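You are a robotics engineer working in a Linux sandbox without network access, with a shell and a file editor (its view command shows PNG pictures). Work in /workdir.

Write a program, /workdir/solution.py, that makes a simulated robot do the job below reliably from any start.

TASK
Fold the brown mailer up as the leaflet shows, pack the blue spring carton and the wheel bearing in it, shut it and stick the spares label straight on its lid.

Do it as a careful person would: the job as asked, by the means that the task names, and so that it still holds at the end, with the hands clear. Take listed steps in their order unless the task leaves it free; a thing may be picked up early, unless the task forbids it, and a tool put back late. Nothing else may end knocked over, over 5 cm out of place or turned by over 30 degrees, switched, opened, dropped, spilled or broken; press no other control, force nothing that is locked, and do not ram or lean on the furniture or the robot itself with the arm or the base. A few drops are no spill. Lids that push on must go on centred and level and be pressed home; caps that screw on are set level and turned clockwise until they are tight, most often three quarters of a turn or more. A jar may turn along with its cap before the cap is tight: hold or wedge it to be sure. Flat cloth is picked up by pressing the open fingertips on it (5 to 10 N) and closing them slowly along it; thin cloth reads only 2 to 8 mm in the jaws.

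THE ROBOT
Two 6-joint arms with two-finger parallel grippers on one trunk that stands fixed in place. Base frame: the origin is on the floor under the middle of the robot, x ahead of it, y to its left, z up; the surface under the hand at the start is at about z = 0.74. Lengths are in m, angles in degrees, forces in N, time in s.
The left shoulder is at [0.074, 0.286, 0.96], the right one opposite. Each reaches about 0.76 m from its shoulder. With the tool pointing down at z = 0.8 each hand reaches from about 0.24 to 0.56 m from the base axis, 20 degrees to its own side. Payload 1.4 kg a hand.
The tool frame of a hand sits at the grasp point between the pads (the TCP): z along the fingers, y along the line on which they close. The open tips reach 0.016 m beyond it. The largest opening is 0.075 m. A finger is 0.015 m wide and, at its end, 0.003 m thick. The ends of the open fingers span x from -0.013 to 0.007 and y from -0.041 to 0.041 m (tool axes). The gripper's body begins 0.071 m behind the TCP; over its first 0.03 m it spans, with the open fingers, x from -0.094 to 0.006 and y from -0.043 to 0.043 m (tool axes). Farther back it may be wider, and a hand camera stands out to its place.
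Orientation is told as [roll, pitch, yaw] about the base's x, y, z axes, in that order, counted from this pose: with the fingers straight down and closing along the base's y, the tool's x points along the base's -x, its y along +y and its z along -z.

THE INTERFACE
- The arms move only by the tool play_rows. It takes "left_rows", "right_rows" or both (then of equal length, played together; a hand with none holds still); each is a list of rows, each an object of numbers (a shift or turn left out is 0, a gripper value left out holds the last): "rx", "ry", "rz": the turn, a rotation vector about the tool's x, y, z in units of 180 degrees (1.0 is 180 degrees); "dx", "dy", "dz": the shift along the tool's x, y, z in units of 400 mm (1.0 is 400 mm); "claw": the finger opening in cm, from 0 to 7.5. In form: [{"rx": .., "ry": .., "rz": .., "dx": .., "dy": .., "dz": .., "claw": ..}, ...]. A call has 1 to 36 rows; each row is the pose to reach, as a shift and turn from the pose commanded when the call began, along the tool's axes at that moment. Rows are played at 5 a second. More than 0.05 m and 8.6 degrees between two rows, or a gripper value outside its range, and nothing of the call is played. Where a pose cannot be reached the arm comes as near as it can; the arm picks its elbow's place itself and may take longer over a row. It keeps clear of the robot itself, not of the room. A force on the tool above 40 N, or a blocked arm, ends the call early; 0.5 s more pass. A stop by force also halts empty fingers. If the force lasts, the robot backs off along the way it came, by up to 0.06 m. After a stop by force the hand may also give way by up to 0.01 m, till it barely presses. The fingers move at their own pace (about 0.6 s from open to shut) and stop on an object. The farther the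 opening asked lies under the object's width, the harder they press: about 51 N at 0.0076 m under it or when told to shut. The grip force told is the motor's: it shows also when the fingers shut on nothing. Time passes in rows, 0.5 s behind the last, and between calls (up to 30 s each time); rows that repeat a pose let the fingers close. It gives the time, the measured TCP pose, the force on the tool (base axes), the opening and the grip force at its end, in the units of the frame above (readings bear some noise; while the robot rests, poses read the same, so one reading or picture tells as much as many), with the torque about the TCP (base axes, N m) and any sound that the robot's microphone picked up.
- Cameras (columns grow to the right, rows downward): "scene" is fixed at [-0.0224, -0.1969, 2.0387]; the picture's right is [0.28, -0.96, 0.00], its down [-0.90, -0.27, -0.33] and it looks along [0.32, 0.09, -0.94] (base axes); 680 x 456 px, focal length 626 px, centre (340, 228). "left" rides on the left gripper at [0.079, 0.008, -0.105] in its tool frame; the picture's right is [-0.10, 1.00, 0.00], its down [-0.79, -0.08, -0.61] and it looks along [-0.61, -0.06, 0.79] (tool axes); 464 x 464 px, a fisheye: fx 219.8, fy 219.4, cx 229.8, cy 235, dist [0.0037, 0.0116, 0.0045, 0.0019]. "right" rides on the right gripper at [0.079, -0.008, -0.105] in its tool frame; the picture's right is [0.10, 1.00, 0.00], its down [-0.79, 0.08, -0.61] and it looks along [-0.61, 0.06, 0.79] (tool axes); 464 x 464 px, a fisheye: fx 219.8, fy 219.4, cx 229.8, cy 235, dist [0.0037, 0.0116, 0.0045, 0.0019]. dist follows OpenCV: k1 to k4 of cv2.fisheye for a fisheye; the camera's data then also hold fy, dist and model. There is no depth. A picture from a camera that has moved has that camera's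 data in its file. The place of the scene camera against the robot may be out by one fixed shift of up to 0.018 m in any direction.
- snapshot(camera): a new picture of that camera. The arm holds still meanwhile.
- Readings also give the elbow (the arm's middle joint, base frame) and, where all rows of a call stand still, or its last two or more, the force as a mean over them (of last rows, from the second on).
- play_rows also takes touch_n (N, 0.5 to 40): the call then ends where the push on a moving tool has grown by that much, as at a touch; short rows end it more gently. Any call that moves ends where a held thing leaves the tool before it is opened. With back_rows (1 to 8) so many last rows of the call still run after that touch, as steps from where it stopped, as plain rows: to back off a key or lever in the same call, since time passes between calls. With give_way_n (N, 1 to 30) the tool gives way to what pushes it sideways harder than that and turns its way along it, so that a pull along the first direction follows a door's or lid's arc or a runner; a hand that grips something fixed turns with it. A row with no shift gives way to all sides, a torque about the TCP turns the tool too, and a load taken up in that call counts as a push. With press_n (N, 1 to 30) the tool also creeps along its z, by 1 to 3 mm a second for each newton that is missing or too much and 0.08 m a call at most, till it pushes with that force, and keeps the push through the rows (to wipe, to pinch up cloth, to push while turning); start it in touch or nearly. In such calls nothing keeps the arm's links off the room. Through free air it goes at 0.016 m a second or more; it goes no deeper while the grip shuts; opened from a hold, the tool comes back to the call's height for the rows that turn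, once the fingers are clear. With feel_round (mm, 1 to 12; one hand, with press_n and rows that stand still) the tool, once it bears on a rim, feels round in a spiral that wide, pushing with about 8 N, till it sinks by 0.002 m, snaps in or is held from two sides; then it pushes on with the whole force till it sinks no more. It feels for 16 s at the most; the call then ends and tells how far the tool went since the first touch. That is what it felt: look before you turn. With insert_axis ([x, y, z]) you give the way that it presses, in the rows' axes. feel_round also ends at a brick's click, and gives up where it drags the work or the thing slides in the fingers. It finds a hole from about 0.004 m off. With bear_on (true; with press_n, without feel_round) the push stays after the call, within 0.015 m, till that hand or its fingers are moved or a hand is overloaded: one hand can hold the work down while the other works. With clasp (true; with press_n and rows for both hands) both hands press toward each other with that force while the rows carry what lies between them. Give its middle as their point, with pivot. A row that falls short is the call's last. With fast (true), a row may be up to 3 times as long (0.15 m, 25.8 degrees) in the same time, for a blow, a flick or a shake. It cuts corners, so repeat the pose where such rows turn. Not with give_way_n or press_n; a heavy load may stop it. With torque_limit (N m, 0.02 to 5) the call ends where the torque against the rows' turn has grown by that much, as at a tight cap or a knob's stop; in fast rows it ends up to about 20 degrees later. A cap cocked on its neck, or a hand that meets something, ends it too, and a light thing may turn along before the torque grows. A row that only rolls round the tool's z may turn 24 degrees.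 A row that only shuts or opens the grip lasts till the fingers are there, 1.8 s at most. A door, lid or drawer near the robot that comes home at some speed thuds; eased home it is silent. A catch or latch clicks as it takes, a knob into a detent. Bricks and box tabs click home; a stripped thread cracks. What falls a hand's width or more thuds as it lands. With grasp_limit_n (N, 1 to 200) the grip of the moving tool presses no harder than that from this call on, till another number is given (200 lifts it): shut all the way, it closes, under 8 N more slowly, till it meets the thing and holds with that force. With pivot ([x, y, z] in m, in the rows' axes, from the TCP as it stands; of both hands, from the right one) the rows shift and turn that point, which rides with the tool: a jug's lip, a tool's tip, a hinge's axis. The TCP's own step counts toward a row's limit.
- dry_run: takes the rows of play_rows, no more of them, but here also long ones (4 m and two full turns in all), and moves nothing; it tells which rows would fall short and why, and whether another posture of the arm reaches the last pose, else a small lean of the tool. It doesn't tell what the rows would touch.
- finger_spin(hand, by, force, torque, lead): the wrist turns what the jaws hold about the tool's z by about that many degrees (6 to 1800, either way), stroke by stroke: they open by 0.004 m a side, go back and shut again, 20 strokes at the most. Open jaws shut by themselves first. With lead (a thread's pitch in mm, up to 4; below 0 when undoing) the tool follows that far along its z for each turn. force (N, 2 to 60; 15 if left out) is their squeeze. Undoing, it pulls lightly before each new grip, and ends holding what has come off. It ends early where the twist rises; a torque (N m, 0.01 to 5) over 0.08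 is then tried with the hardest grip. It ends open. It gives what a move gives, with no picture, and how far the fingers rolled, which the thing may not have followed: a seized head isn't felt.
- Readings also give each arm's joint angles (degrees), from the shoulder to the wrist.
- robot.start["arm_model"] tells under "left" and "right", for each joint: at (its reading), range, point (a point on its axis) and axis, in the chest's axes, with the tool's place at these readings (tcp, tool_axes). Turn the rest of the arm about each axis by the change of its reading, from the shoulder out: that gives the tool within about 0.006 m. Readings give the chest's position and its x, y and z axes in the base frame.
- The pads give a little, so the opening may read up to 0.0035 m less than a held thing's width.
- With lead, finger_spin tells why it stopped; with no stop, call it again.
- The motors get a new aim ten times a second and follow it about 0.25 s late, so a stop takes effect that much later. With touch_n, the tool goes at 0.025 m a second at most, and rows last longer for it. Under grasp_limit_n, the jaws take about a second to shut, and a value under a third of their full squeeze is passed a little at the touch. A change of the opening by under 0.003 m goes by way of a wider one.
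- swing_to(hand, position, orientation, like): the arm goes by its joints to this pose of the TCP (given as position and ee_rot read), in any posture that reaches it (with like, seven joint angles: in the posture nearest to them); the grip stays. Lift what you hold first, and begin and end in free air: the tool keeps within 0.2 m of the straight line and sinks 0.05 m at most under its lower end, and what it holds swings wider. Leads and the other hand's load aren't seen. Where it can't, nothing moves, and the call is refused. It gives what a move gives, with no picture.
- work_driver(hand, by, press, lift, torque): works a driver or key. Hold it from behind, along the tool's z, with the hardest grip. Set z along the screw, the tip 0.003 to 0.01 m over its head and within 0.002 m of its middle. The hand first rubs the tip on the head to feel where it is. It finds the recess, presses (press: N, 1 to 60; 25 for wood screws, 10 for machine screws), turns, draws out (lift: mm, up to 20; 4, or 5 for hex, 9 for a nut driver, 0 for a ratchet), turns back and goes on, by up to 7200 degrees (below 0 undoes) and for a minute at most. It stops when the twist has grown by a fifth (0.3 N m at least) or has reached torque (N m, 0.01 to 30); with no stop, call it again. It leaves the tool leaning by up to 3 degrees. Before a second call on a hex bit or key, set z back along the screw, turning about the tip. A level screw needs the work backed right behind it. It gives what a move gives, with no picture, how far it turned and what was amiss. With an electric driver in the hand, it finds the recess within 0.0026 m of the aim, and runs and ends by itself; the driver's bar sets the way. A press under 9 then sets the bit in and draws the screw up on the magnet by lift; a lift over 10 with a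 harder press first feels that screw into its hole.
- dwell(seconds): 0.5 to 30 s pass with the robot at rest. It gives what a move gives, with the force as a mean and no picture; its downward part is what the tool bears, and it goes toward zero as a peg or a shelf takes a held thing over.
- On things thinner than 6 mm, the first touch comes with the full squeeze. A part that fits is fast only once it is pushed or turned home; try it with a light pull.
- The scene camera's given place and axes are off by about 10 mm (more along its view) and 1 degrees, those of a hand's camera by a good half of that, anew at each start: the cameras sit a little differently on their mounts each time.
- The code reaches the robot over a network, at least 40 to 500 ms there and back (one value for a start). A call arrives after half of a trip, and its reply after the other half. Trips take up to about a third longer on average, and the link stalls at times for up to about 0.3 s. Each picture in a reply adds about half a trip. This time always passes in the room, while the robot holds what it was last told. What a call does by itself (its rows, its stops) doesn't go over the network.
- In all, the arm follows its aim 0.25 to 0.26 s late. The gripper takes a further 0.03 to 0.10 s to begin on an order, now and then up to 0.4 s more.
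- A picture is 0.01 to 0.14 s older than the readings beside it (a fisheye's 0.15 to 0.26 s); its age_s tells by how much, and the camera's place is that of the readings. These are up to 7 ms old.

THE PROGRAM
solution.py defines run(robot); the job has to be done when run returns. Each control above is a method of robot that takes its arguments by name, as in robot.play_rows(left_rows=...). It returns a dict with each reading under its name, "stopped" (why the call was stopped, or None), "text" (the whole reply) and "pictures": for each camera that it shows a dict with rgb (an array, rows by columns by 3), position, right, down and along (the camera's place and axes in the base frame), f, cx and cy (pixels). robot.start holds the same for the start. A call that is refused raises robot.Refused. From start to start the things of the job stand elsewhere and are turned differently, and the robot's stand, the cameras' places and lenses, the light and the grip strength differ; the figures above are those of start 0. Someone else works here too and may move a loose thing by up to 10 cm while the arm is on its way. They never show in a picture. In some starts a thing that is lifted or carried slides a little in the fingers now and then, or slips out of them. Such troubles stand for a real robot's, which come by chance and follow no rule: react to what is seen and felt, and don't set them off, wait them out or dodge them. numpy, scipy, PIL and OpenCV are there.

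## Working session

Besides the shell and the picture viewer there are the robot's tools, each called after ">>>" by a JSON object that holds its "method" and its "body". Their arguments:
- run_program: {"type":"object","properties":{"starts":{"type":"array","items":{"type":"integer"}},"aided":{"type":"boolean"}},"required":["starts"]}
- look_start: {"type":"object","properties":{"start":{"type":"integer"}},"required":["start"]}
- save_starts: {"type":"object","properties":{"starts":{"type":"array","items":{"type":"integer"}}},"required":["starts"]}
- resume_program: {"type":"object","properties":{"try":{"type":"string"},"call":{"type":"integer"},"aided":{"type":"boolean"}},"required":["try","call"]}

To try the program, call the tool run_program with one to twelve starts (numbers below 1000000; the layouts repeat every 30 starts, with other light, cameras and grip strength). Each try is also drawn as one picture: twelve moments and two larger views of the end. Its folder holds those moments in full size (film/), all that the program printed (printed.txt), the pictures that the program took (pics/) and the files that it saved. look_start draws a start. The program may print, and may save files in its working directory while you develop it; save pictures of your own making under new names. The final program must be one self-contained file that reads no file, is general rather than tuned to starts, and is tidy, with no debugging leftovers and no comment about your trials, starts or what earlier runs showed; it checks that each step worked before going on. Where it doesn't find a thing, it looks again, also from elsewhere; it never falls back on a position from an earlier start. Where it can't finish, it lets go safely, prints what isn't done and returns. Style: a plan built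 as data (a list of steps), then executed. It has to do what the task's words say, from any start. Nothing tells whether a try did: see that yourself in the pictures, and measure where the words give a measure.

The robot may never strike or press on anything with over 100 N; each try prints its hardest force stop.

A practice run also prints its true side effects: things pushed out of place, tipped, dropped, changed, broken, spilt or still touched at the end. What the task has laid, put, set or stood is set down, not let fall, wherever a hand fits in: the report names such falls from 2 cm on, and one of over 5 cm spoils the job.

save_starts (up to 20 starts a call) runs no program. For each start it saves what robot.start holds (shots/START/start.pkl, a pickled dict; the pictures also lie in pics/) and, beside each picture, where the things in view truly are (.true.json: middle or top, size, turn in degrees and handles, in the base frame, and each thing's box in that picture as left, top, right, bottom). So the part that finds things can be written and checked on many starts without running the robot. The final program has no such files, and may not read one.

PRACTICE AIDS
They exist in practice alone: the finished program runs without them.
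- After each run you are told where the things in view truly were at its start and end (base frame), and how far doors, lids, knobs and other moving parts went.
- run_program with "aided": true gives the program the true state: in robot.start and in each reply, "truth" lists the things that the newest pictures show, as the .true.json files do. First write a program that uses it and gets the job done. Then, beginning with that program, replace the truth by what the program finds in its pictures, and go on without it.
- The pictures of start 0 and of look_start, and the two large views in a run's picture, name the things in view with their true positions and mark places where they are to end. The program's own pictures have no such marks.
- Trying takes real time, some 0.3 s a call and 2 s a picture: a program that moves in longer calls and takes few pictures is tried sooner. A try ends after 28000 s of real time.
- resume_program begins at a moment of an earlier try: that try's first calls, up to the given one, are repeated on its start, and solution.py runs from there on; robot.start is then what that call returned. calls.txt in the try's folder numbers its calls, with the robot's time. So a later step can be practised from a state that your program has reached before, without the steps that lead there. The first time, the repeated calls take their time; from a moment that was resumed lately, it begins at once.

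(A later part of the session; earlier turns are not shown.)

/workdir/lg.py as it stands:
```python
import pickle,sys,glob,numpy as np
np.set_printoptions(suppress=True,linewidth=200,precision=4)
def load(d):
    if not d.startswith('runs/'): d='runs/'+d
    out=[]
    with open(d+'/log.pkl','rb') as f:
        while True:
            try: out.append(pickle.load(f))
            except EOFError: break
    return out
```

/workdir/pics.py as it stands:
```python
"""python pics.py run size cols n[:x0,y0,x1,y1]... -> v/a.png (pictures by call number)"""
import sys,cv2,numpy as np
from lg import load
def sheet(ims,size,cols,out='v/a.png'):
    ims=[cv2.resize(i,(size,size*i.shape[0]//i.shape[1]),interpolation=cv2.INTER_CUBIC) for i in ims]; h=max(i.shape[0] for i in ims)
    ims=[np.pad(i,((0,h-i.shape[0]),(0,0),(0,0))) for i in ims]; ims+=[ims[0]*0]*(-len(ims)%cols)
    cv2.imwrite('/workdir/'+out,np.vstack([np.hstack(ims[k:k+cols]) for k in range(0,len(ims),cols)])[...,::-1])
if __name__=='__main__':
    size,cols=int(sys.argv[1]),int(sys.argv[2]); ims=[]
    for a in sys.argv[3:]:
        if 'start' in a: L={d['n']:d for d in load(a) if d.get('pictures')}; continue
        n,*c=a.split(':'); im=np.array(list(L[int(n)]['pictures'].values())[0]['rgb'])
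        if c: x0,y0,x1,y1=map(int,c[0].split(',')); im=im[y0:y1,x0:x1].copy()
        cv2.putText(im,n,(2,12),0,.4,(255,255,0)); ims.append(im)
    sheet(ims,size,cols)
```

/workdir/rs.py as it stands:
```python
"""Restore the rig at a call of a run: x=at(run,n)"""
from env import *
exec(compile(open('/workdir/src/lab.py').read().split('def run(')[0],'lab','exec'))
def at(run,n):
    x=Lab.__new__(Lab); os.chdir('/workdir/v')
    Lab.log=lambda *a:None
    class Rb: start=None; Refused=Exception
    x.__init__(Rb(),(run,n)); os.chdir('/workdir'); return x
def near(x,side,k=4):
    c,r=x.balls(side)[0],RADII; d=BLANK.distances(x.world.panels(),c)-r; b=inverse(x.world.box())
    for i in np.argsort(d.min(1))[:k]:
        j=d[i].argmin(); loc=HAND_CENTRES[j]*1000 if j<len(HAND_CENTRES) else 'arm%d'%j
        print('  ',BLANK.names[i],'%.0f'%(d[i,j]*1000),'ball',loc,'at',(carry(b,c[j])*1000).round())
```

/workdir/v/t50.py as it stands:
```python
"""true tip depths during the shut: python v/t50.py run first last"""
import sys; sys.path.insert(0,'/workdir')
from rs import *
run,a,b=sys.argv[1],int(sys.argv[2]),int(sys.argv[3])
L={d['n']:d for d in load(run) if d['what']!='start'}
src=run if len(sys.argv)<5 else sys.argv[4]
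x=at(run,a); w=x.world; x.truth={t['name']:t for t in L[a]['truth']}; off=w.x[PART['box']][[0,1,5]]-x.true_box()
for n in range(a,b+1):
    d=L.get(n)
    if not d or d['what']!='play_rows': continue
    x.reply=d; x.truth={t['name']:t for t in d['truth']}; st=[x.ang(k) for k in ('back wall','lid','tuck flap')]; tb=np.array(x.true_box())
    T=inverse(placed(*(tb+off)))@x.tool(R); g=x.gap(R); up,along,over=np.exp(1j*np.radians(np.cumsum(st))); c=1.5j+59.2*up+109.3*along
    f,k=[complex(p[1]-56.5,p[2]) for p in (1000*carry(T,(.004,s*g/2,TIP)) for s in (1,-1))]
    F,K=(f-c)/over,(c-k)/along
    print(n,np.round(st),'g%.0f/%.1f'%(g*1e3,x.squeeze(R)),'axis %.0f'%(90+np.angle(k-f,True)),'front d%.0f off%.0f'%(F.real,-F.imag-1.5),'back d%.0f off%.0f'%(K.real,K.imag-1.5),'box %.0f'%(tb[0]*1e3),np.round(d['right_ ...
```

```bash
cd /workdir && awk '$1>=440 && $1<=472' runs/056_start24/notes.txt | cut -c1-150; python v/t50.py 056_start24 448 469 | cut -c1-100
```

```text
440 sweep R[53 49 116]g0/44F[2 -3 0] tf=50 rlw=171 box 441 21 -85
441 trace R[53 50 116]g0/44F[3 -3 0] l=-1
442 trace R[52 51 116]g0/44F[3 -2 -1]
443 trace R[48 50 117]g0/44F[3 -2 -2] rlw=167
444 dwell
445 sweep R[100 22 121]g0/44F[0 -2 0] rlw=98
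446 sweep R[115 5 155]g0/44F[0 1 -1] liw=98
447 look r 106 0.98 6 [2 -7 1] dbox -4 -5 -0.8
447 ## t1021 shut the lid
448 hold_do L[-51 38 193]g2/57F[0 0 0]
449 let_go L[-51 -4 229]g56/0F[1 0 0] liw=99
451 look s 124 0.99 0 dbox -5 -4 -0.5 tf-10
453 look r 80 0.99 2 [0 -1 0] dbox -5 -4 -0.4 tf-6
454 trace R[-1 79 192]g56/0F[-2 6 2] liw=98
455 trace R[1 51 185]g56/0F[-1 6 3] l=12 tf=54
456 trace R[0 36 177]g56/0F[-1 2 3] bw=91 l=14 tf=63 liw=99
457 trace R[1 9 157]g56/0F[-1 1 5] l=29 tf=73
458 look r 80 0.98 6 [0 1 0] dbox -6 -4 -0.4
460 look l 44 0.98 2 [1 -2 0] dbox -5 -4 -0.6
461 prop_ba L[6 132 18]g74/0F[0 1 1] liw=98 box 443 22 -85
462 trace L[5 122 11]g74/0F[1 5 0]
463 trace L[7 119 11]g74/0F[-1 1 0]
464 trace L[8 119 11]g74/0F[-1 -1 -1]
465 trace L[7 119 7]g74/0F[-1 0 13]
466 trace R[2 -18 127]g44/1F[1 -5 3] l=46 liw=99
467 look r 54 0.96 15 [-2 -2 0] dbox -3 -6 -0.7
468 trace R[1 -29 108]g44/1F[-1 0 3] l=58
469 look r 43 0.65 9 LOST [0 0 0] dbox -5 -6 -1.6 l-14 tf+24
469 ## t1060 Trouble while trying to shut the lid: the lid doesn't follow the fingers
470 back_of L[-26 113 45]g74/0F[1 -1 -1] tf=69 box 451 30 -71
472 back_of R[29 -26 144]g44/0F[-1 1 0] l=41 tf=50 box 455 30 -71
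448 [85. -1. 50.] g0/44.0 axis 17 front d42 off-61 back d19 off-72 box 443 [ 1. -0.  0.]
449 [88. -0. 50.] g0/44.0 axis 17 front d38 off-54 back d16 off-64 box 443 [ 1.  0. -0.]
450 [88. -0. 50.] g0/44.3 axis 17 front d38 off-54 back d16 off-65 box 443 [-0.  0. -0.]
452 [88. -0. 50.] g56/0.0 axis 97 front d17 off9 back d-28 off48 box 443 [-2. -0. -0.]
454 [88. -0. 50.] g56/0.1 axis 99 front d21 off4 back d-29 off41 box 443 [4. 2. 2.]
455 [88. 12. 54.] g56/0.2 axis 99 front d20 off2 back d-14 off40 box 443 [3. 1. 2.]
456 [91. 14. 63.] g56/0.1 axis 99 front d19 off2 back d-5 off39 box 443 [ 1. -1.  2.]
457 [91. 29. 73.] g56/0.0 axis 98 front d17 off1 back d14 off35 box 443 [ 0. -0.  4.]
459 [91. 30. 73.] g56/0.2 axis 98 front d17 off1 back d14 off34 box 443 [-1.  0.  4.]
461 [91. 30. 73.] g56/0.1 axis 98 front d17 off1 back d14 off34 box 443 [ 1. -0.  3.]
462 [91. 30. 73.] g56/0.4 axis 98 front d17 off1 back d14 off34 box 443 [-0.  1.  4.]
463 [91. 30. 73.] g56/0.2 axis 98 front d17 off1 back d14 off34 box 443 [ 1. -1.  4.]
464 [91. 30. 73.] g56/0.9 axis 98 front d17 off1 back d14 off34 box 443 [-0. -0.  5.]
465 [91. 30. 72.] g56/0.0 axis 98 front d17 off1 back d14 off34 box 443 [-0. -1.  4.]
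466 [91. 46. 72.] g44/1.1 axis 86 front d16 off1 back d27 off12 box 443 [-3. -1.  3.]
468 [91. 58. 72.] g44/1.4 axis 92 front d15 off0 back d31 off8 box 445 [-2.  0.  2.]
```

```bash
cd /workdir && awk '$1>=150 && $1<=262' runs/056_start11/notes.txt | cut -c1-160 | grep -v "see \|chose" | head -120
```

```text
150 leave_b L[-57 33 223]g36/0F[0 1 0] bw=81 l=1 tf=28
152 look s 148 0.93 1 dbox -8 8 0.3 tf+5 lfe-4
152 ## t425 bring the right side within reach
154 look l 137 0.87 7 [0 -1 1] dbox -7 8 0.4 rfe-4
155 grasp L[-52 -57 37]g30/0F[0 0 2] rfe=-1 rbe=-1
156 grasp L[-53 -58 37]g2/58F[0 0 0]
157 hold_do L[-54 -56 36]g2/57F[-1 -1 10]
158 look s 140 0.95 1 dbox -8 7 0.5
159 shift_b L[-98 53 36]g2/58F[-2 -1 1] bw=79 box 431 154 -90
160 hold_do L[-56 -54 36]g2/58F[1 -1 7]
161 look s 173 0.98 1 dbox -8 7 0.5
161 ## t447 fold the right front ear in
162 hold_do L[-56 -59 36]g2/58F[1 -1 9]
164 look r 141 0.95 3 [2 -1 -1] dbox -8 7 0.3
165 sweep R[125 -78 30]g0/45F[0 -1 0] rfe=3
166 sweep R[76 -28 32]g0/45F[4 -3 0] rfe=119
167 sweep R[60 -42 31]g0/44F[0 1 1] rfe=163
168 sweep R[111 -28 26]g0/44F[-2 3 0] rfe=92
169 sweep R[120 -35 73]g0/44F[-1 1 -1]
170 look r 161 0.95 1 [0 -2 0] dbox -7 6 0.2
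170 ## t469 fold the right back ear in
171 hold_do L[-55 -59 36]g2/58F[0 -2 0] tf=26
172 release L[-55 -65 77]g36/0F[1 0 -1]
175 look l 166 0.94 2 [1 -2 0] dbox -7 6 0.3
176 seize L[-35 76 204]g50/0F[-1 0 1] tf=28 rfe=89
177 seize L[-34 77 201]g2/58F[0 -1 0]
178 take_ha L[-37 77 199]g2/59F[1 -3 3]
179 hold_do L[-36 44 194]g2/58F[0 2 5] bw=83 l=3 tf=47 rfe=92
180 look s 132 0.99 1 dbox -9 7 0.7
181 hold_do L[-36 45 194]g2/58F[-1 2 5]
183 look r 154 0.97 3 [2 1 0] dbox -9 8 0.4
184 sweep R[128 67 24]g0/45F[0 2 0]
185 sweep R[74 25 34]g0/44F[3 -2 1] rbe=124
186 sweep R[58 48 32]g0/45F[3 -2 1] l=5 rbe=172
187 sweep R[110 21 27]g0/45F[0 -1 1] rfe=83 rbe=98
188 sweep R[122 8 70]g0/44F[-1 1 -1]
189 look r 228 0.98 3 [-1 -1 0] dbox -8 6 0.2 rfe+6 rbe-9
189 ## t517 crease the right side
191 crease_ L[146 45 234]g2/58F[-2 -1 2] bw=75 l=2 tf=45 box 424 80 -109 tilt25
192 crease_ L[-33 49 218]g2/58F[0 -1 4] bw=89 tf=50 low=2 box 423 108 -113 tilt18
193 hold_do L[-33 49 215]g2/58F[2 -2 9] row=19 tilt17
194 look s 7 0.05 1 LOST dbox 3 53 23.2 tf-6 rfe+6 rbe-8
194 ## t534 roll the right wall over the ears
195 hold_do L[-32 56 215]g2/58F[2 -2 9] bw=86 tf=52 tilt18
197 look r 5 0.02 2 LOST [0 0 0] dbox 2 50 23.5 tf-7 rfe+6 rbe-8 row+10
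198 look s 7 0.06 0 LOST dbox 2 50 23.3 tf-7 rfe+6 rbe-8 row+10
199 lift_si R[186 2 48]g0/45F[2 0 -2] low=-0 row=22 rwt=5 riw=4 box 422 112 -114 tilt18
200 lift_si R[150 -1 82]g0/44F[4 0 -1] row=49 box 421 116 -114 tilt17
201 lift_si R[128 -19 48]g60/0F[2 -2 -1] bw=69 l=4 tf=70 rwt=2 riw=1 box 390 164 -107 tilt15
202 hold_do L[-55 53 200]g2/58F[-3 4 7] tf=72 tilt14
203 lift_si R[120 -25 40]g60/0F[5 -4 -2] row=52 box 386 171 -108 tilt12
204 lift_si R[109 -29 31]g60/0F[5 -3 -2] tf=73 row=56 box 383 183 -108 tilt10
205 lift_si R[101 -26 23]g60/0F[10 -5 7] row=58 box 385 191 -107 tilt9
206 roll_si R[103 -13 17]g52/0F[7 -3 1] rfe=85 row=65 rlw=-4 box 386 197 -106 tilt8
207 roll_si R[113 -10 9]g45/0F[9 -2 1] bw=68 tf=76 row=62 rlw=4 box 381 214 -104 tilt8
208 roll_si R[122 -6 5]g39/0F[10 -1 2] bw=65 tf=77 row=59 rwt=4 riw=3 box 375 231 -101 tilt8
209 pinch_s R[125 -5 8]g34/0F[5 0 0] bw=63 tilt6
210 pinch_s R[125 -5 8]g27/0F[2 2 -1] rlw=6 box 373 229 -101 tilt6
211 pinch_s R[126 -5 9]g21/0F[6 1 0] tilt6
212 pinch_s R[128 -6 11]g0/9F[4 0 -1] box 369 225 -101 tilt7
213 pinch_s R[128 -7 12]g34/0F[10 -2 0] bw=62 tf=79 tilt6
214 pinch_s R[128 -7 12]g27/0F[8 -1 0] tilt6
215 pinch_s R[127 -4 10]g21/0F[6 0 0] row=57 rlw=4 tilt6
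216 pinch_s R[129 -5 11]g0/0F[5 0 -1] low=2 box 366 223 -101 tilt6
217 pinch_s R[130 -6 12]g34/0F[8 -1 -1] bw=60 tilt6
218 pinch_s R[129 -5 11]g27/0F[6 0 0] tilt6
219 pinch_s R[129 -4 10]g21/0F[6 0 -1] tilt5
220 pinch_s R[130 -5 11]g0/11F[5 0 -1] row=55 box 363 222 -100 tilt6
221 roll_si R[130 -5 10]g34/0F[10 -4 2] tilt5
222 roll_si R[126 -22 26]g34/0F[2 2 -1] bw=54 l=2 tf=83 rlw=13 box 345 204 -101 tilt8
223 roll_si R[117 -31 48]g34/0F[2 1 -5] bw=57 tf=86 low=-0 row=62 rwt=1 riw=1 box 331 184 -102 tilt15
224 look r 4 0.02 0 LOST [0 0 0] dbox 94 -22 12.3 bw+31 tf-41 rfe+5 rbe-7 row+28 rwt+79 riw+98 rlw-12
224 ## t591 click the right wall's tabs home
225 press_w R[73 -2 69]g0/44F[1 -1 1] bw=60 row=34 rlw=-2 box 318 182 -105 tilt18
226 press_w R[101 -30 3]g0/45F[0 0 0] low=2 row=32 rlw=-0 box 309 184 -106 tilt19
228 press_w R[104 -33 1]g0/44F[2 -3 7] box 306 183 -106 tilt20
229 press_w R[82 -10 65]g0/45F[1 0 -3] tf=89 rlw=9 box 302 173 -105 tilt22
230 look r 1 0.01 0 LOST [0 0 0] dbox 122 -11 15.3 bw+28 tf-44 rfe+5 rbe-7 row+58 rwt+79 riw+98 rlw-9
231 hold_do L[-47 33 161]g2/58F[-1 -2 1] box 290 173 -103 tilt30
233 look r 5 0.03 1 LOST [0 0 0] dbox 139 -10 13.3 bw+22 tf-48 rfe+5 rbe-7 row+58 rwt+79 riw+98 rlw-12
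234 look s 6 0.10 3 LOST dbox 139 -12 13.6 bw+22 tf-48 rfe+5 rbe-7 row+58 rwt+79 riw+98 rlw-12
235 hold_do L[-46 18 159]g2/58F[-2 3 1] l=0 tf=94 lbe=1 low=-0 box 279 177 -105 tilt29
236 straddl R[90 5 68]g74/0F[6 -2 3] l=2 rlw=30 box 287 203 -101 tilt29
237 straddl R[90 4 69]g74/0F[3 0 2] tilt29
238 straddl R[81 -5 50]g60/0F[5 -1 3] l=3 rlw=34 box 285 206 -103 tilt29
239 roll_si R[76 0 47]g52/0F[5 -2 2] l=5 tf=92 row=42 rlw=52 box 289 217 -101 tilt27
240 roll_si R[87 -2 25]g46/0F[5 -2 0] bw=57 l=0 tf=94 row=46 rlw=38 box 281 199 -104 tilt23
241 roll_si R[99 8 19]g40/0F[8 -1 1] bw=52 low=2 rfe=90 row=52 rlw=60 box 282 205 -101 tilt19
242 pinch_s R[101 8 19]g34/0F[5 1 3] tilt19
243 pinch_s R[102 7 15]g27/0F[3 1 0] row=48 tilt20
244 pinch_s R[103 5 15]g21/0F[5 0 0] row=47 box 279 203 -102 tilt20
245 pinch_s R[105 5 17]g0/2F[2 1 0] row=45 rlw=58 tilt21
246 pinch_s R[106 3 17]g34/0F[8 -1 1] bw=50 row=47 rlw=60 box 278 201 -102 tilt19
247 pinch_s R[106 3 17]g27/0F[3 0 1] tilt19
248 pinch_s R[105 5 16]g21/0F[2 1 1] tilt19
249 pinch_s R[106 4 18]g0/11F[3 1 0] row=44 rlw=58 tilt20
250 pinch_s R[106 4 17]g34/0F[8 -2 0] row=46 rlw=61 tilt19
251 pinch_s R[105 5 15]g27/0F[3 2 1] tilt19
252 pinch_s R[105 5 15]g21/0F[3 1 1] tilt19
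253 pinch_s R[106 4 17]g0/11F[4 0 0] row=43 rlw=58 box 276 199 -102 tilt21
254 roll_si R[106 5 17]g34/0F[2 1 1] tilt21
255 roll_si R[111 -12 32]g34/0F[2 2 -5] bw=53 row=39 rlw=49 box 269 186 -105 tilt24
256 roll_si R[101 -17 63]g34/0F[-1 3 -2] bw=55 tf=98 low=-0 rfe=85 rlw=39 box 264 182 -106 tilt28
257 look r 3 0.02 2 LOST [0 0 0] dbox 161 -21 15.8 bw+33 l+4 tf-53 rfe+5 rbe-7 row+53 rwt+78 riw+98 rlw-39
258 press_w R[71 1 71]g0/44F[0 -1 1] bw=61 tf=95 row=36 rlw=34 box 270 181 -105 tilt31
259 press_w R[102 -29 3]g0/44F[0 0 0] low=2 rfe=90 row=33 tilt30
261 press_w R[105 -32 2]g0/45F[2 -2 6] tilt30
262 press_w R[75 0 80]g0/44F[0 0 -1] low=-0 rfe=85 row=40 tilt30
```

```bash
cd /workdir && awk '$1>=189 && $1<=194' runs/056_start11/notes.txt | cut -c1-160; grep -h -A3 "crease the right" runs/056_start{10,13,15}/notes.txt | cut -c1-130; python pics.py 640 2 056_start11 180 194 && echo ok
```

```text
189 look r 228 0.98 3 [-1 -1 0] dbox -8 6 0.2 rfe+6 rbe-9
189 ## t517 crease the right side
190 chose crease_side 0 40 joint 6
191 crease_ L[146 45 234]g2/58F[-2 -1 2] bw=75 l=2 tf=45 box 424 80 -109 tilt25
192 crease_ L[-33 49 218]g2/58F[0 -1 4] bw=89 tf=50 low=2 box 423 108 -113 tilt18
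193 hold_do L[-33 49 215]g2/58F[2 -2 9] row=19 tilt17
194 look s 7 0.05 1 LOST dbox 3 53 23.2 tf-6 rfe+6 rbe-8
194 ## t534 roll the right wall over the ears
176 ## t442 crease the right side
177 chose crease_side 0 42 lid
178 crease_ L[151 42 223]g2/56F[-1 -1 2] bw=86 tf=43 box 429 114 -90 tilt47
179 crease_ L[-33 40 191]g2/56F[2 0 2] l=4 box 430 154 -90
--
236 ## t588 crease the right side
237 chose crease_side 0 42 lid
238 crease_ L[148 43 222]g2/58F[-1 -2 2] fw=84 tf=45 rfe=89 box 432 121 -91 tilt48
239 crease_ L[-34 40 192]g2/58F[0 2 0] box 435 159 -91
--
198 ## t509 crease the right side
199 chose crease_side 0 42 lid
200 crease_ L[149 41 226]g2/57F[-2 -2 1] bw=85 l=4 box 435 122 -89 tilt47
201 crease_ L[-36 43 194]g2/58F[1 1 2] box 435 159 -89
ok
```

View /workdir/v/a.png

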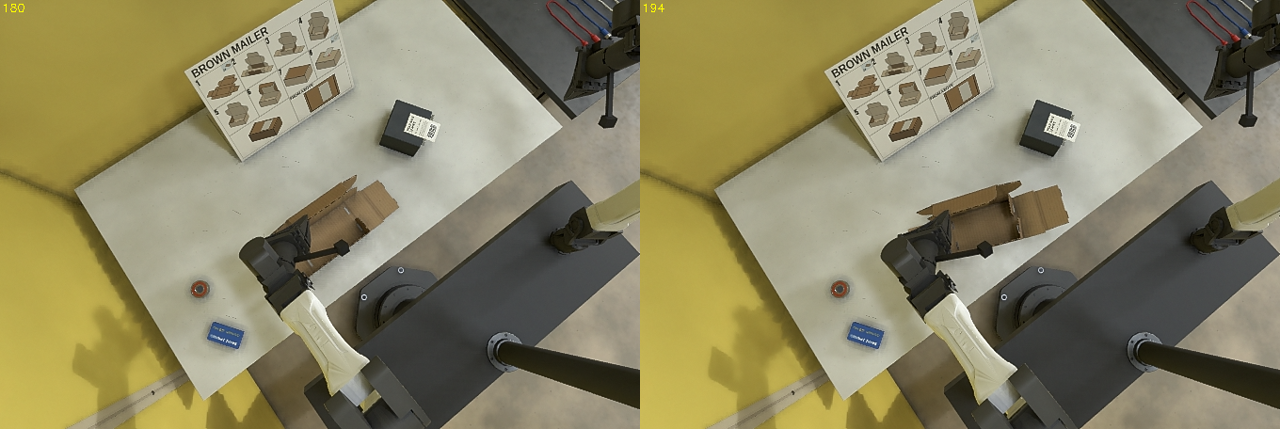

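```bash
cd /workdir && wc -l src/*.py && cat src/close.py
```

```text
    62 src/clear.py
   315 src/close.py
   233 src/core.py
    64 src/exp.py
    91 src/find.py
    54 src/flat0.py
   290 src/job.py
   162 src/lab.py
   112 src/mailer.py
     4 src/main.py
   330 src/moves.py
   203 src/moves0.py
   319 src/opening.py
    90 src/plan.py
   177 src/push.py
     1 src/res.py
   226 src/rig.py
    50 src/rig0.py
   166 src/sight.py
   276 src/spots.py
    46 src/tips.py
   165 src/world.py
    51 src/x0.py
    28 src/x1.py
    15 src/x10.py
    40 src/x11.py
    63 src/x12.py
    70 src/x13.py
    64 src/x14.py
    51 src/x15.py
    21 src/x16.py
    33 src/x17.py
    28 src/x2.py
    54 src/x3.py
    74 src/x4.py
    41 src/x5.py
    63 src/x6.py
    23 src/x7.py
    24 src/x8.py
    30 src/x9.py
    39 src/y1.py
     3 src/y2.py
     6 src/y3.py
     6 src/y4.py
    11 src/z1.py
     5 src/z2.py
    17 src/z3.py
    17 src/z4.py
    10 src/z5.py
    11 src/z6.py
     4 src/z7.py
  4338 total


# ---------------------------------------------- packing, shutting and labelling

PACKING_PLACES = [(x, y, yaw) for y in (0.03, 0.01, 0.055) for x in (0.425, 0.41, 0.44) for yaw in (-87, -83, -91)]
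SHUTTING, PROPPING = Stance("right", "back wall", -1, -38, 0), Stance("left", "back wall", -1, 39, -10)
WING_BEND = 170.0
DABS = ((-8, 24), (0, 2), (0, -17), (0, -36), (-20, -36), (20, -36), (20, 36), (-20, 36))
DAB_YAWS = {"left": (-20, -45, 10), "right": (195, 220, 165)}
SHUT = {"back wall": 90, "lid": 90, "tuck flap": 88, "left lid wing": 90, "right lid wing": 90}

LabelWay = namedtuple("LabelWay", "stance take lay yaw")


def lid_hold(side, lag):
    """The tuck flap taken from one side, which leaves the other side's wing free."""
    return Stance(side, "tuck flap", SIGN[side], 56, 52, lag)


def packed_pose(box, name, yaw, across):
    """Where an item lies in the mailer, when the hand that has it in this grip points toward the lid."""
    return box @ frame(turn(UP, 90 - yaw), (across, 0.005, CARD + ITEMS[name][2] / 2))


class Job(Tray):
    """Filling the mailer, shutting it and sticking the label on."""

    def closing_margin(self, box, least):
        """The room for all that follows the side walls, with the mailer at this place."""
        def wing(side):
            stance = lid_hold(other(side), 33 if side == "left" else settled(FLAP_BEND))
            spots = [holding(box, stance, 6), handle(box, stance, back=55, claw=56)]
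            spots = spots + self.flap_path(box, stance)[-1:] if side == "left" else assuming(spots, {"left lid wing": UPRIGHT})
            return self.worst(least, lambda: self.margin(stance.side, spots, None, least), lambda: self.wing_way(box, side, stance, least)[1])

        wings = {f"{side} lid wing": UPRIGHT for side in SIDES}
        shutting = assuming([straddling(box, SHUTTING, *state) for state in ((86, 2, 52, 56, 100, 18), (89, 27, 80, 56, 100), (90, 38, 88), (90, 70, 110))]
                            + [on_lid(box, SHUTTING, 90, 90, 66, 0, 8)], wings)
        propping = assuming([backing(box, PROPPING, 22, 45), backing(box, PROPPING, 14, 0, 8)], shutting[1].folds)
        packing = [Spot(packed_pose(box, name, 0, PACKED[name]) @ grip_on(name, 0, PACK_PITCH), claw=0.047, box=box) for name in ITEMS]
        return self.worst(least, lambda: self.fits([box]), lambda: (self.on_table(box[:3, 3]) - 0.06, "table's edge"),
                          lambda: min(self.reach("left", spot)[0] for spot in packing),
                          lambda: self.margin("right", [holding(box, HOLDS["left"], 6), *shutting], None, least),
                          lambda: self.margin("left", propping, self.balls_at("right", shutting[1]), least),
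                          lambda: wing("left"), lambda: wing("right"), lambda: self.label_way(box, least)[1])

    def present_for_packing(self):
        with self.without(*ITEMS):
            goal = need(self.choose([placed(*p) for p in PACKING_PLACES], self.closing_margin, 0.008, -0.005),
                        "there is no room to shut the mailer")
        self.hold(HOLDS["left"])
        self.shift_box(goal)
        self.let_go()
        self.park("right")
        self.places["packing"] = goal

    def is_packed(self, name):
        """Whether an item lies on the mailer's floor, clear of where the wings and the tuck flap go."""
        outline = carry(inverse(self.world.box()) @ self.things[name].pose, LOOKS[name].parts[0][0])
        return (np.abs(outline[:, :2] - (0, 0.004)) < (0.069, 0.054)).all()

    def pack(self, name):
        def goal(height=0.0):
            return raised(packed_pose(self.world.box(), name, grip[0], across), height)

        def clearance(across):
            middle = packed_pose(box, name, 0, across)[None, :3, 3]
            return min([0.036] + [self.things[item].distance(middle)[0] for item in inside])

        box, inside = self.world.box(), [item for item in ITEMS if item != name and self.is_packed(item)]
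        across = max((PACKED[name], -PACKED[name], 0.04, -0.04), key=clearance)
        with self.without(*inside):
            grip = self.grip_for(name, (PACK_PITCH,), lambda yaw: [packed_pose(box, name, yaw, across)])
        if grip is None:
            self.move_aside(name)
            return
        outside = (np.abs(carry(inverse(box), self.things[name].pose[:3, 3])[:2]) > (0.09, 0.056)).any()
        self.park("right")
        self.take(name, grip_on(name, *grip))
        if outside:
            self.bring(frame(None, box[:3, :3] @ (-0.16 - across, -0.035, 0)) @ goal(CARRY_HEIGHT))
            self.move("left", [self.shifted("left", 74 - CARRY_HEIGHT), Spot(frame(None, -0.04 * box[:3, 1]) @ goal(74) @ self.load.grip)], rest=2)
            self.check_load()
            self.look("left")
            self.move("left", [Spot(goal(70) @ self.load.grip)], 0.015, rest=0)
        self.set_down(goal())
        self.move("left", [self.shifted("left", 25), Spot(frame(None, -0.04 * box[:3, 1]) @ goal(85) @ grip_on(name, *grip))], 0.015)
        self.things[name] = Block(name, goal())
        if not self.see(name, self.look("left")):
            self.search(name)

    def inspect_contents(self):
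        """See from above that both items lie in the mailer; from then on they go with it."""
        self.park("left")
        shot = self.look("scene")
        for name in ITEMS:
            self.see(name, shot)
            if not self.is_packed(name):
                raise Fail(f"the {name} isn't in the mailer")
        self.finished.update(ITEMS)
        self.things = {name: thing for name, thing in self.things.items() if name not in ITEMS}

    def wing_way(self, box, side, stance, least=-1.0):
        def judge(stick, least):
            return self.margin(side, self.sweep_path(box, f"{side} lid wing", stick, WING_BEND), mate, least)

        mate = self.balls_at(stance.side, holding(box, stance))
        return self.choose(STICKS["lid wing"], judge, 0.017, least), self.chosen

    def fold_wing(self, side):
        self.hold(lid_hold(other(side), self.world.fold("tuck flap")))
        self.sweep(side, f"{side} lid wing", self.wing_way(self.world.box(), side, self.holder)[0], WING_BEND, 2.6, 20)

    def flap_path(self, box, stance):
        return [handle(box, stance, UPRIGHT, (0, -6), lag, np.interp(lag, (40, FLAP_BEND), (0, -14))) for lag in steps(stance.lag, FLAP_BEND, 8)]

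    def bend_flap(self):
        """Bend the tuck flap over, so that it stays about half way."""
        self.hold(lid_hold("right", self.world.fold("tuck flap")))
        self.park("left")
        self.move("right", self.flap_path(self.held_box, self.holder), 0.015, rest=4)
        self.check_hold()
        self.holder = self.holder._replace(lag=settled(FLAP_BEND))
        self.move("right", [handle(self.held_box, self.holder, UPRIGHT, (0, -6), lid=8)], 0.015)
        self.let_go()
        self.inspect("right", "tuck flap")

    def lid_state(self):
        return [self.world.fold(name) for name in LID_PANELS]

    def touched_flap(self):
        """The angle at which the tuck flap lies against the right hand's front fingertip."""
        corner, along = lid_corner(*self.lid_state()[:2])
        _, y, z = 1000 * carry(inverse(self.world.box()) @ self.tool("right"), (0.004, self.gap("right") / 2, TIP))
        return np.angle((y - 56.5 + 1j * z - corner) / along, True) + 5

    def guide(self, lead, *states):
        """Take the lid and its tuck flap through these states with the right hand, and see where they have got to."""
        lead = self.trace("right", [straddling(self.world.box(), SHUTTING, *state) for state in states], lead)
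        self.expect({"back wall": states[-1][0]}, 2)
        self.expect({"lid": states[-1][1] - 2}, 5)
        self.expect({"tuck flap": self.touched_flap()}, 6)
        self.world.loosen_box(0.004, 1.5)
        shot = self.look("right", touching=True)
        self.expect({"tuck flap": self.touched_flap()}, 3)
        self.fit(shot, True)
        if shot.fit.share < 0.6:
            raise Fail("the lid doesn't follow the fingers")
        return lead

    def shut(self):
        """Lower the lid with one fingertip on it and one on its tuck flap, curling the flap in behind the front wall."""
        if self.holder:
            self.let_go()
        self.park("left")
        self.find_mailer()
        self.arrive("right", lambda: straddling(self.world.box(), SHUTTING, *self.lid_state(), 56, 100, 18))
        wall, lid, flap = self.lid_state()
        drawing = [(89, angle, max(bent, flap), 56, 100) for angle, bent in ((7, 62), (14, 72), (27, 80)) if angle > lid]
        lead = self.guide(np.zeros(3), (wall, lid, flap, 56, 100, 3), *drawing)
        self.prop_back()
        lid = np.clip(lid, 46, 52)
        lead = self.guide(lead, *([(90, 38, 88)] if drawing else [(90, lid, max(flap, bent)) for bent in (60, 74, 86)]))
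        lead, flap = self.guide(lead, (90, lid, 97)), 110
        for _ in range(12):
            lead = self.guide(lead, (90, lid - 1, flap), (90, lid + 1, flap))
            curled = self.stands("tuck flap", 106)
            if curled and self.stands("lid", 68):
                return self.press_lid(lead)
            flap = min(flap + 4 * (not self.stands("tuck flap", 109)) - 5 * self.stands("tuck flap", 120), 124)
            lid = min(lid + (8 if lid < 60 else 5), 76) if curled else min(lid, 52)
        raise Fail("the tuck flap doesn't curl in")

    def prop_back(self):
        """Stand the left hand behind the mailer, so that it can't slide away."""
        self.arrive("left", lambda: backing(self.world.box(), PROPPING, 22, 45))
        box = self.world.box()
        self.move("left", [backing(box, PROPPING, 12, 14)], 0.012, rest=0)
        lead = self.trace("left", [backing(box, PROPPING, 0, 11)] * 3)
        self.trace("left", [backing(box, PROPPING, 0, 0, 8)], lead * (0.5, 0.5, 0))

    def press_lid(self, lead):
        """Let the tuck flap go and press the lid home with the back fingertip."""
        box = self.world.box()
        ways = ((72, 110, 50), (76, 100, 58), (82, 92, 64), (88, 90, 66))
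        self.trace("right", [on_lid(box, SHUTTING, *way, 0, 3.5) for way in ways], lead * UP)
        self.move("right", [on_lid(box, SHUTTING, 90, 90, 66, 0, 8)], 0.006, 3, 4)
        self.move("right", [on_lid(box, SHUTTING, 90, 90, 66), on_lid(box, SHUTTING, 90, 95, 66, 75)], 0.012, rest=2)
        self.move("left", [backing(box, PROPPING), backing(box, PROPPING, 12, 12), backing(box, PROPPING, 22, 70)], 0.015)
        self.expect({"back wall": 90, "lid": 90, "tuck flap": 88}, 3)
        self.world.loosen_box(0.005, 1.5)
        self.inspect("right", "lid")
        for side in SIDES:
            self.park(side)
        if self.inspect("scene", "lid").fit.share < 0.82:
            self.expect({"lid": 52, "tuck flap": 52}, 10)
            raise Fail("the mailer doesn't look shut")

    def label_way(self, box, least=0.002):
        """How one hand can both take the label and lay it on the mailer, and how the other one dabs it."""
        def on_box(spots):
            for spot in spots:
                spot.box = box
            return assuming(spots, SHUT)

        @cache
        def taking(stance, lean):
            return (1.0, "") if self.label else self.margin(stance.side, Tab(self.things["feeder"].pose, stance).taking(lean), None, least)

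        @cache
        def laying(stance, lean):
            return self.margin(stance.side, on_box(Tab(goal, stance).laying(lean)), None, least)

        def judge(way, least):
            side = way.stance.side
            dabs = on_box([dabbing(goal, way.yaw, *DABS[0], height, 5 * (height == 0)) for height in (0, 25)])
            lying = on_box(Tab(goal, way.stance).laying(way.lay))[2:]
            return self.worst(least, lambda: taking(way.stance, way.take), lambda: laying(way.stance, way.lay),
                              lambda: self.margin(other(side), dabs, self.balls_at(side, lying[0]), least),
                              lambda: self.margin(side, lying[1:], self.balls_at(other(side), dabs[0]), least))

        goal = box @ frame(None, LABEL_PLACE)
        stances = [self.label] if self.label else self.stances("label", (0, 15, -15, 30, -30, 45, -45, 60, -60), sides=SIDES[::-1])
        ways = [LabelWay(stance, *leans, yaw) for leans in ((54, 52), (46, 52), (46, 44), (36, 52), (36, 44), (28, 52), (36, 36))
                for stance in stances for yaw in DAB_YAWS[other(stance.side)]]
        return self.choose(ways, judge, 0.008, least), self.chosen

    def label_goal(self):
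        return self.world.box() @ frame(None, LABEL_PLACE)

    def has_label(self):
        return self.label is not None or "label" in self.finished

    def take_label(self):
        """Pinch the label's free end and pull it off the feeder."""
        def spots():
            return Tab(self.things["feeder"].pose, way.stance).taking(way.take)

        way = need(self.label_way(self.world.box(), -0.004)[0], "no hand can carry the label to the lid")
        side = way.stance.side
        self.park(other(side))
        self.arrive(side, lambda: spots()[0], "feeder")
        self.trace(side, spots()[2:3], self.trace(side, spots()[:2]))
        self.move(side, spots()[3:4], rest=5, grasp_limit_n=200)
        self.move(side, spots()[4:], 0.008)
        self.label = way.stance
        self.go(side, Tab(self.label_goal(), way.stance).laying(way.lay)[0])
        shot = self.look("scene")
        if sample(shot.evidence("dark"), shot.project(carry(self.things["feeder"].pose, disc(0.02, 0)))[None]).mean() < -0.4:
            self.label = None

    def dab(self, side, yaw, place, stay=False):
        """Press the shut fingers on a point of the lid, given from the middle of the label's place."""
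        def spot(height, press=0.0):
            return dabbing(self.label_goal(), yaw, *place, height, press)

        if apart(self.tool(side), spot(0).pose)[0] > 0.1:
            self.arrive(side, lambda: spot(35))
        self.move(side, [spot(14)], 0.012, rest=0)
        self.move(side, [spot(0), spot(0, 5)], 0.005, rest=2)
        if not stay:
            self.move(side, [spot(0), spot(14)], 0.012, rest=0)

    def lay_label(self):
        """Lay the label on the lid and pin it with the other hand; while it lies askew, peel it off and lay it anew."""
        def spots():
            return Tab(self.label_goal() @ correction, way.stance).laying(way.lay)

        way, correction = need(self.label_way(self.world.box(), -0.01)[0], "no hand can lay the label on the lid"), frame()
        side, mate = way.stance.side, other(way.stance.side)
        for attempt in range(3):
            self.arrive(side, lambda: spots()[0])
            way_down = spots()
            self.trace(side, way_down[2:3], self.trace(side, way_down[1:2] * 3))
            found = locate(self.look("scene"), LOOKS["label's far half"], self.label_goal(), 0.025)
            if attempt == 2 or found.agreement < 0.7 or self.is_straight(found.pose):
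                break
            correction = inverse(found.pose) @ self.label_goal() @ correction
            self.dab(mate, way.yaw, (SIGN[mate] * 45, 24), stay=True)
            self.move(side, way_down[1::-1], 0.006)
            self.move(mate, [self.shifted(mate, 30)], 0.012)
            self.park(mate)
            self.world.loosen_box(0.003, 1.5)
        self.dab(mate, way.yaw, DABS[0], stay=True)
        self.insist(side, way_down[3:4], rest=4)
        self.label = None
        self.finished.add("label")
        self.insist(side, way_down[4:], 0.006, rest=0)
        self.move(mate, [self.shifted(mate, 20)], 0.012, rest=0)
        self.park(side)
        self.world.loosen_box(0.003, 1.5)

    def is_straight(self, label):
        off = inverse(self.label_goal()) @ label
        return np.less(np.abs((*off[:2, 3], heading(off))), (0.011, 0.007, 4.5)).all()

    def press_label(self):
        """Dab the whole label down, from its middle outward."""
        def judge(way, least):
            return self.margin(way[0], [dabbing(self.label_goal(), way[1], *place, 0, 5) for place in DABS], None, least)

        self.look("scene")
        sides = sorted(SIDES, key=lambda side: apart(self.tool(side), self.label_goal())[0])
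        side, yaw = self.choose([(side, yaw) for side in sides for yaw in DAB_YAWS[side]], judge, 0.012, -1)
        self.park(other(side))
        for place in DABS[1:]:
            self.dab(side, yaw, place)
        self.move(side, [self.shifted(side, 30)])
        self.park(side)
        self.finished.add("pressing")

    def inspect_label(self):
        found = locate(self.look("scene"), LOOKS["label"], self.label_goal(), 0.03)
        if found.agreement > 0.7 and self.is_straight(found.pose):
            self.finished.add("inspection")
```

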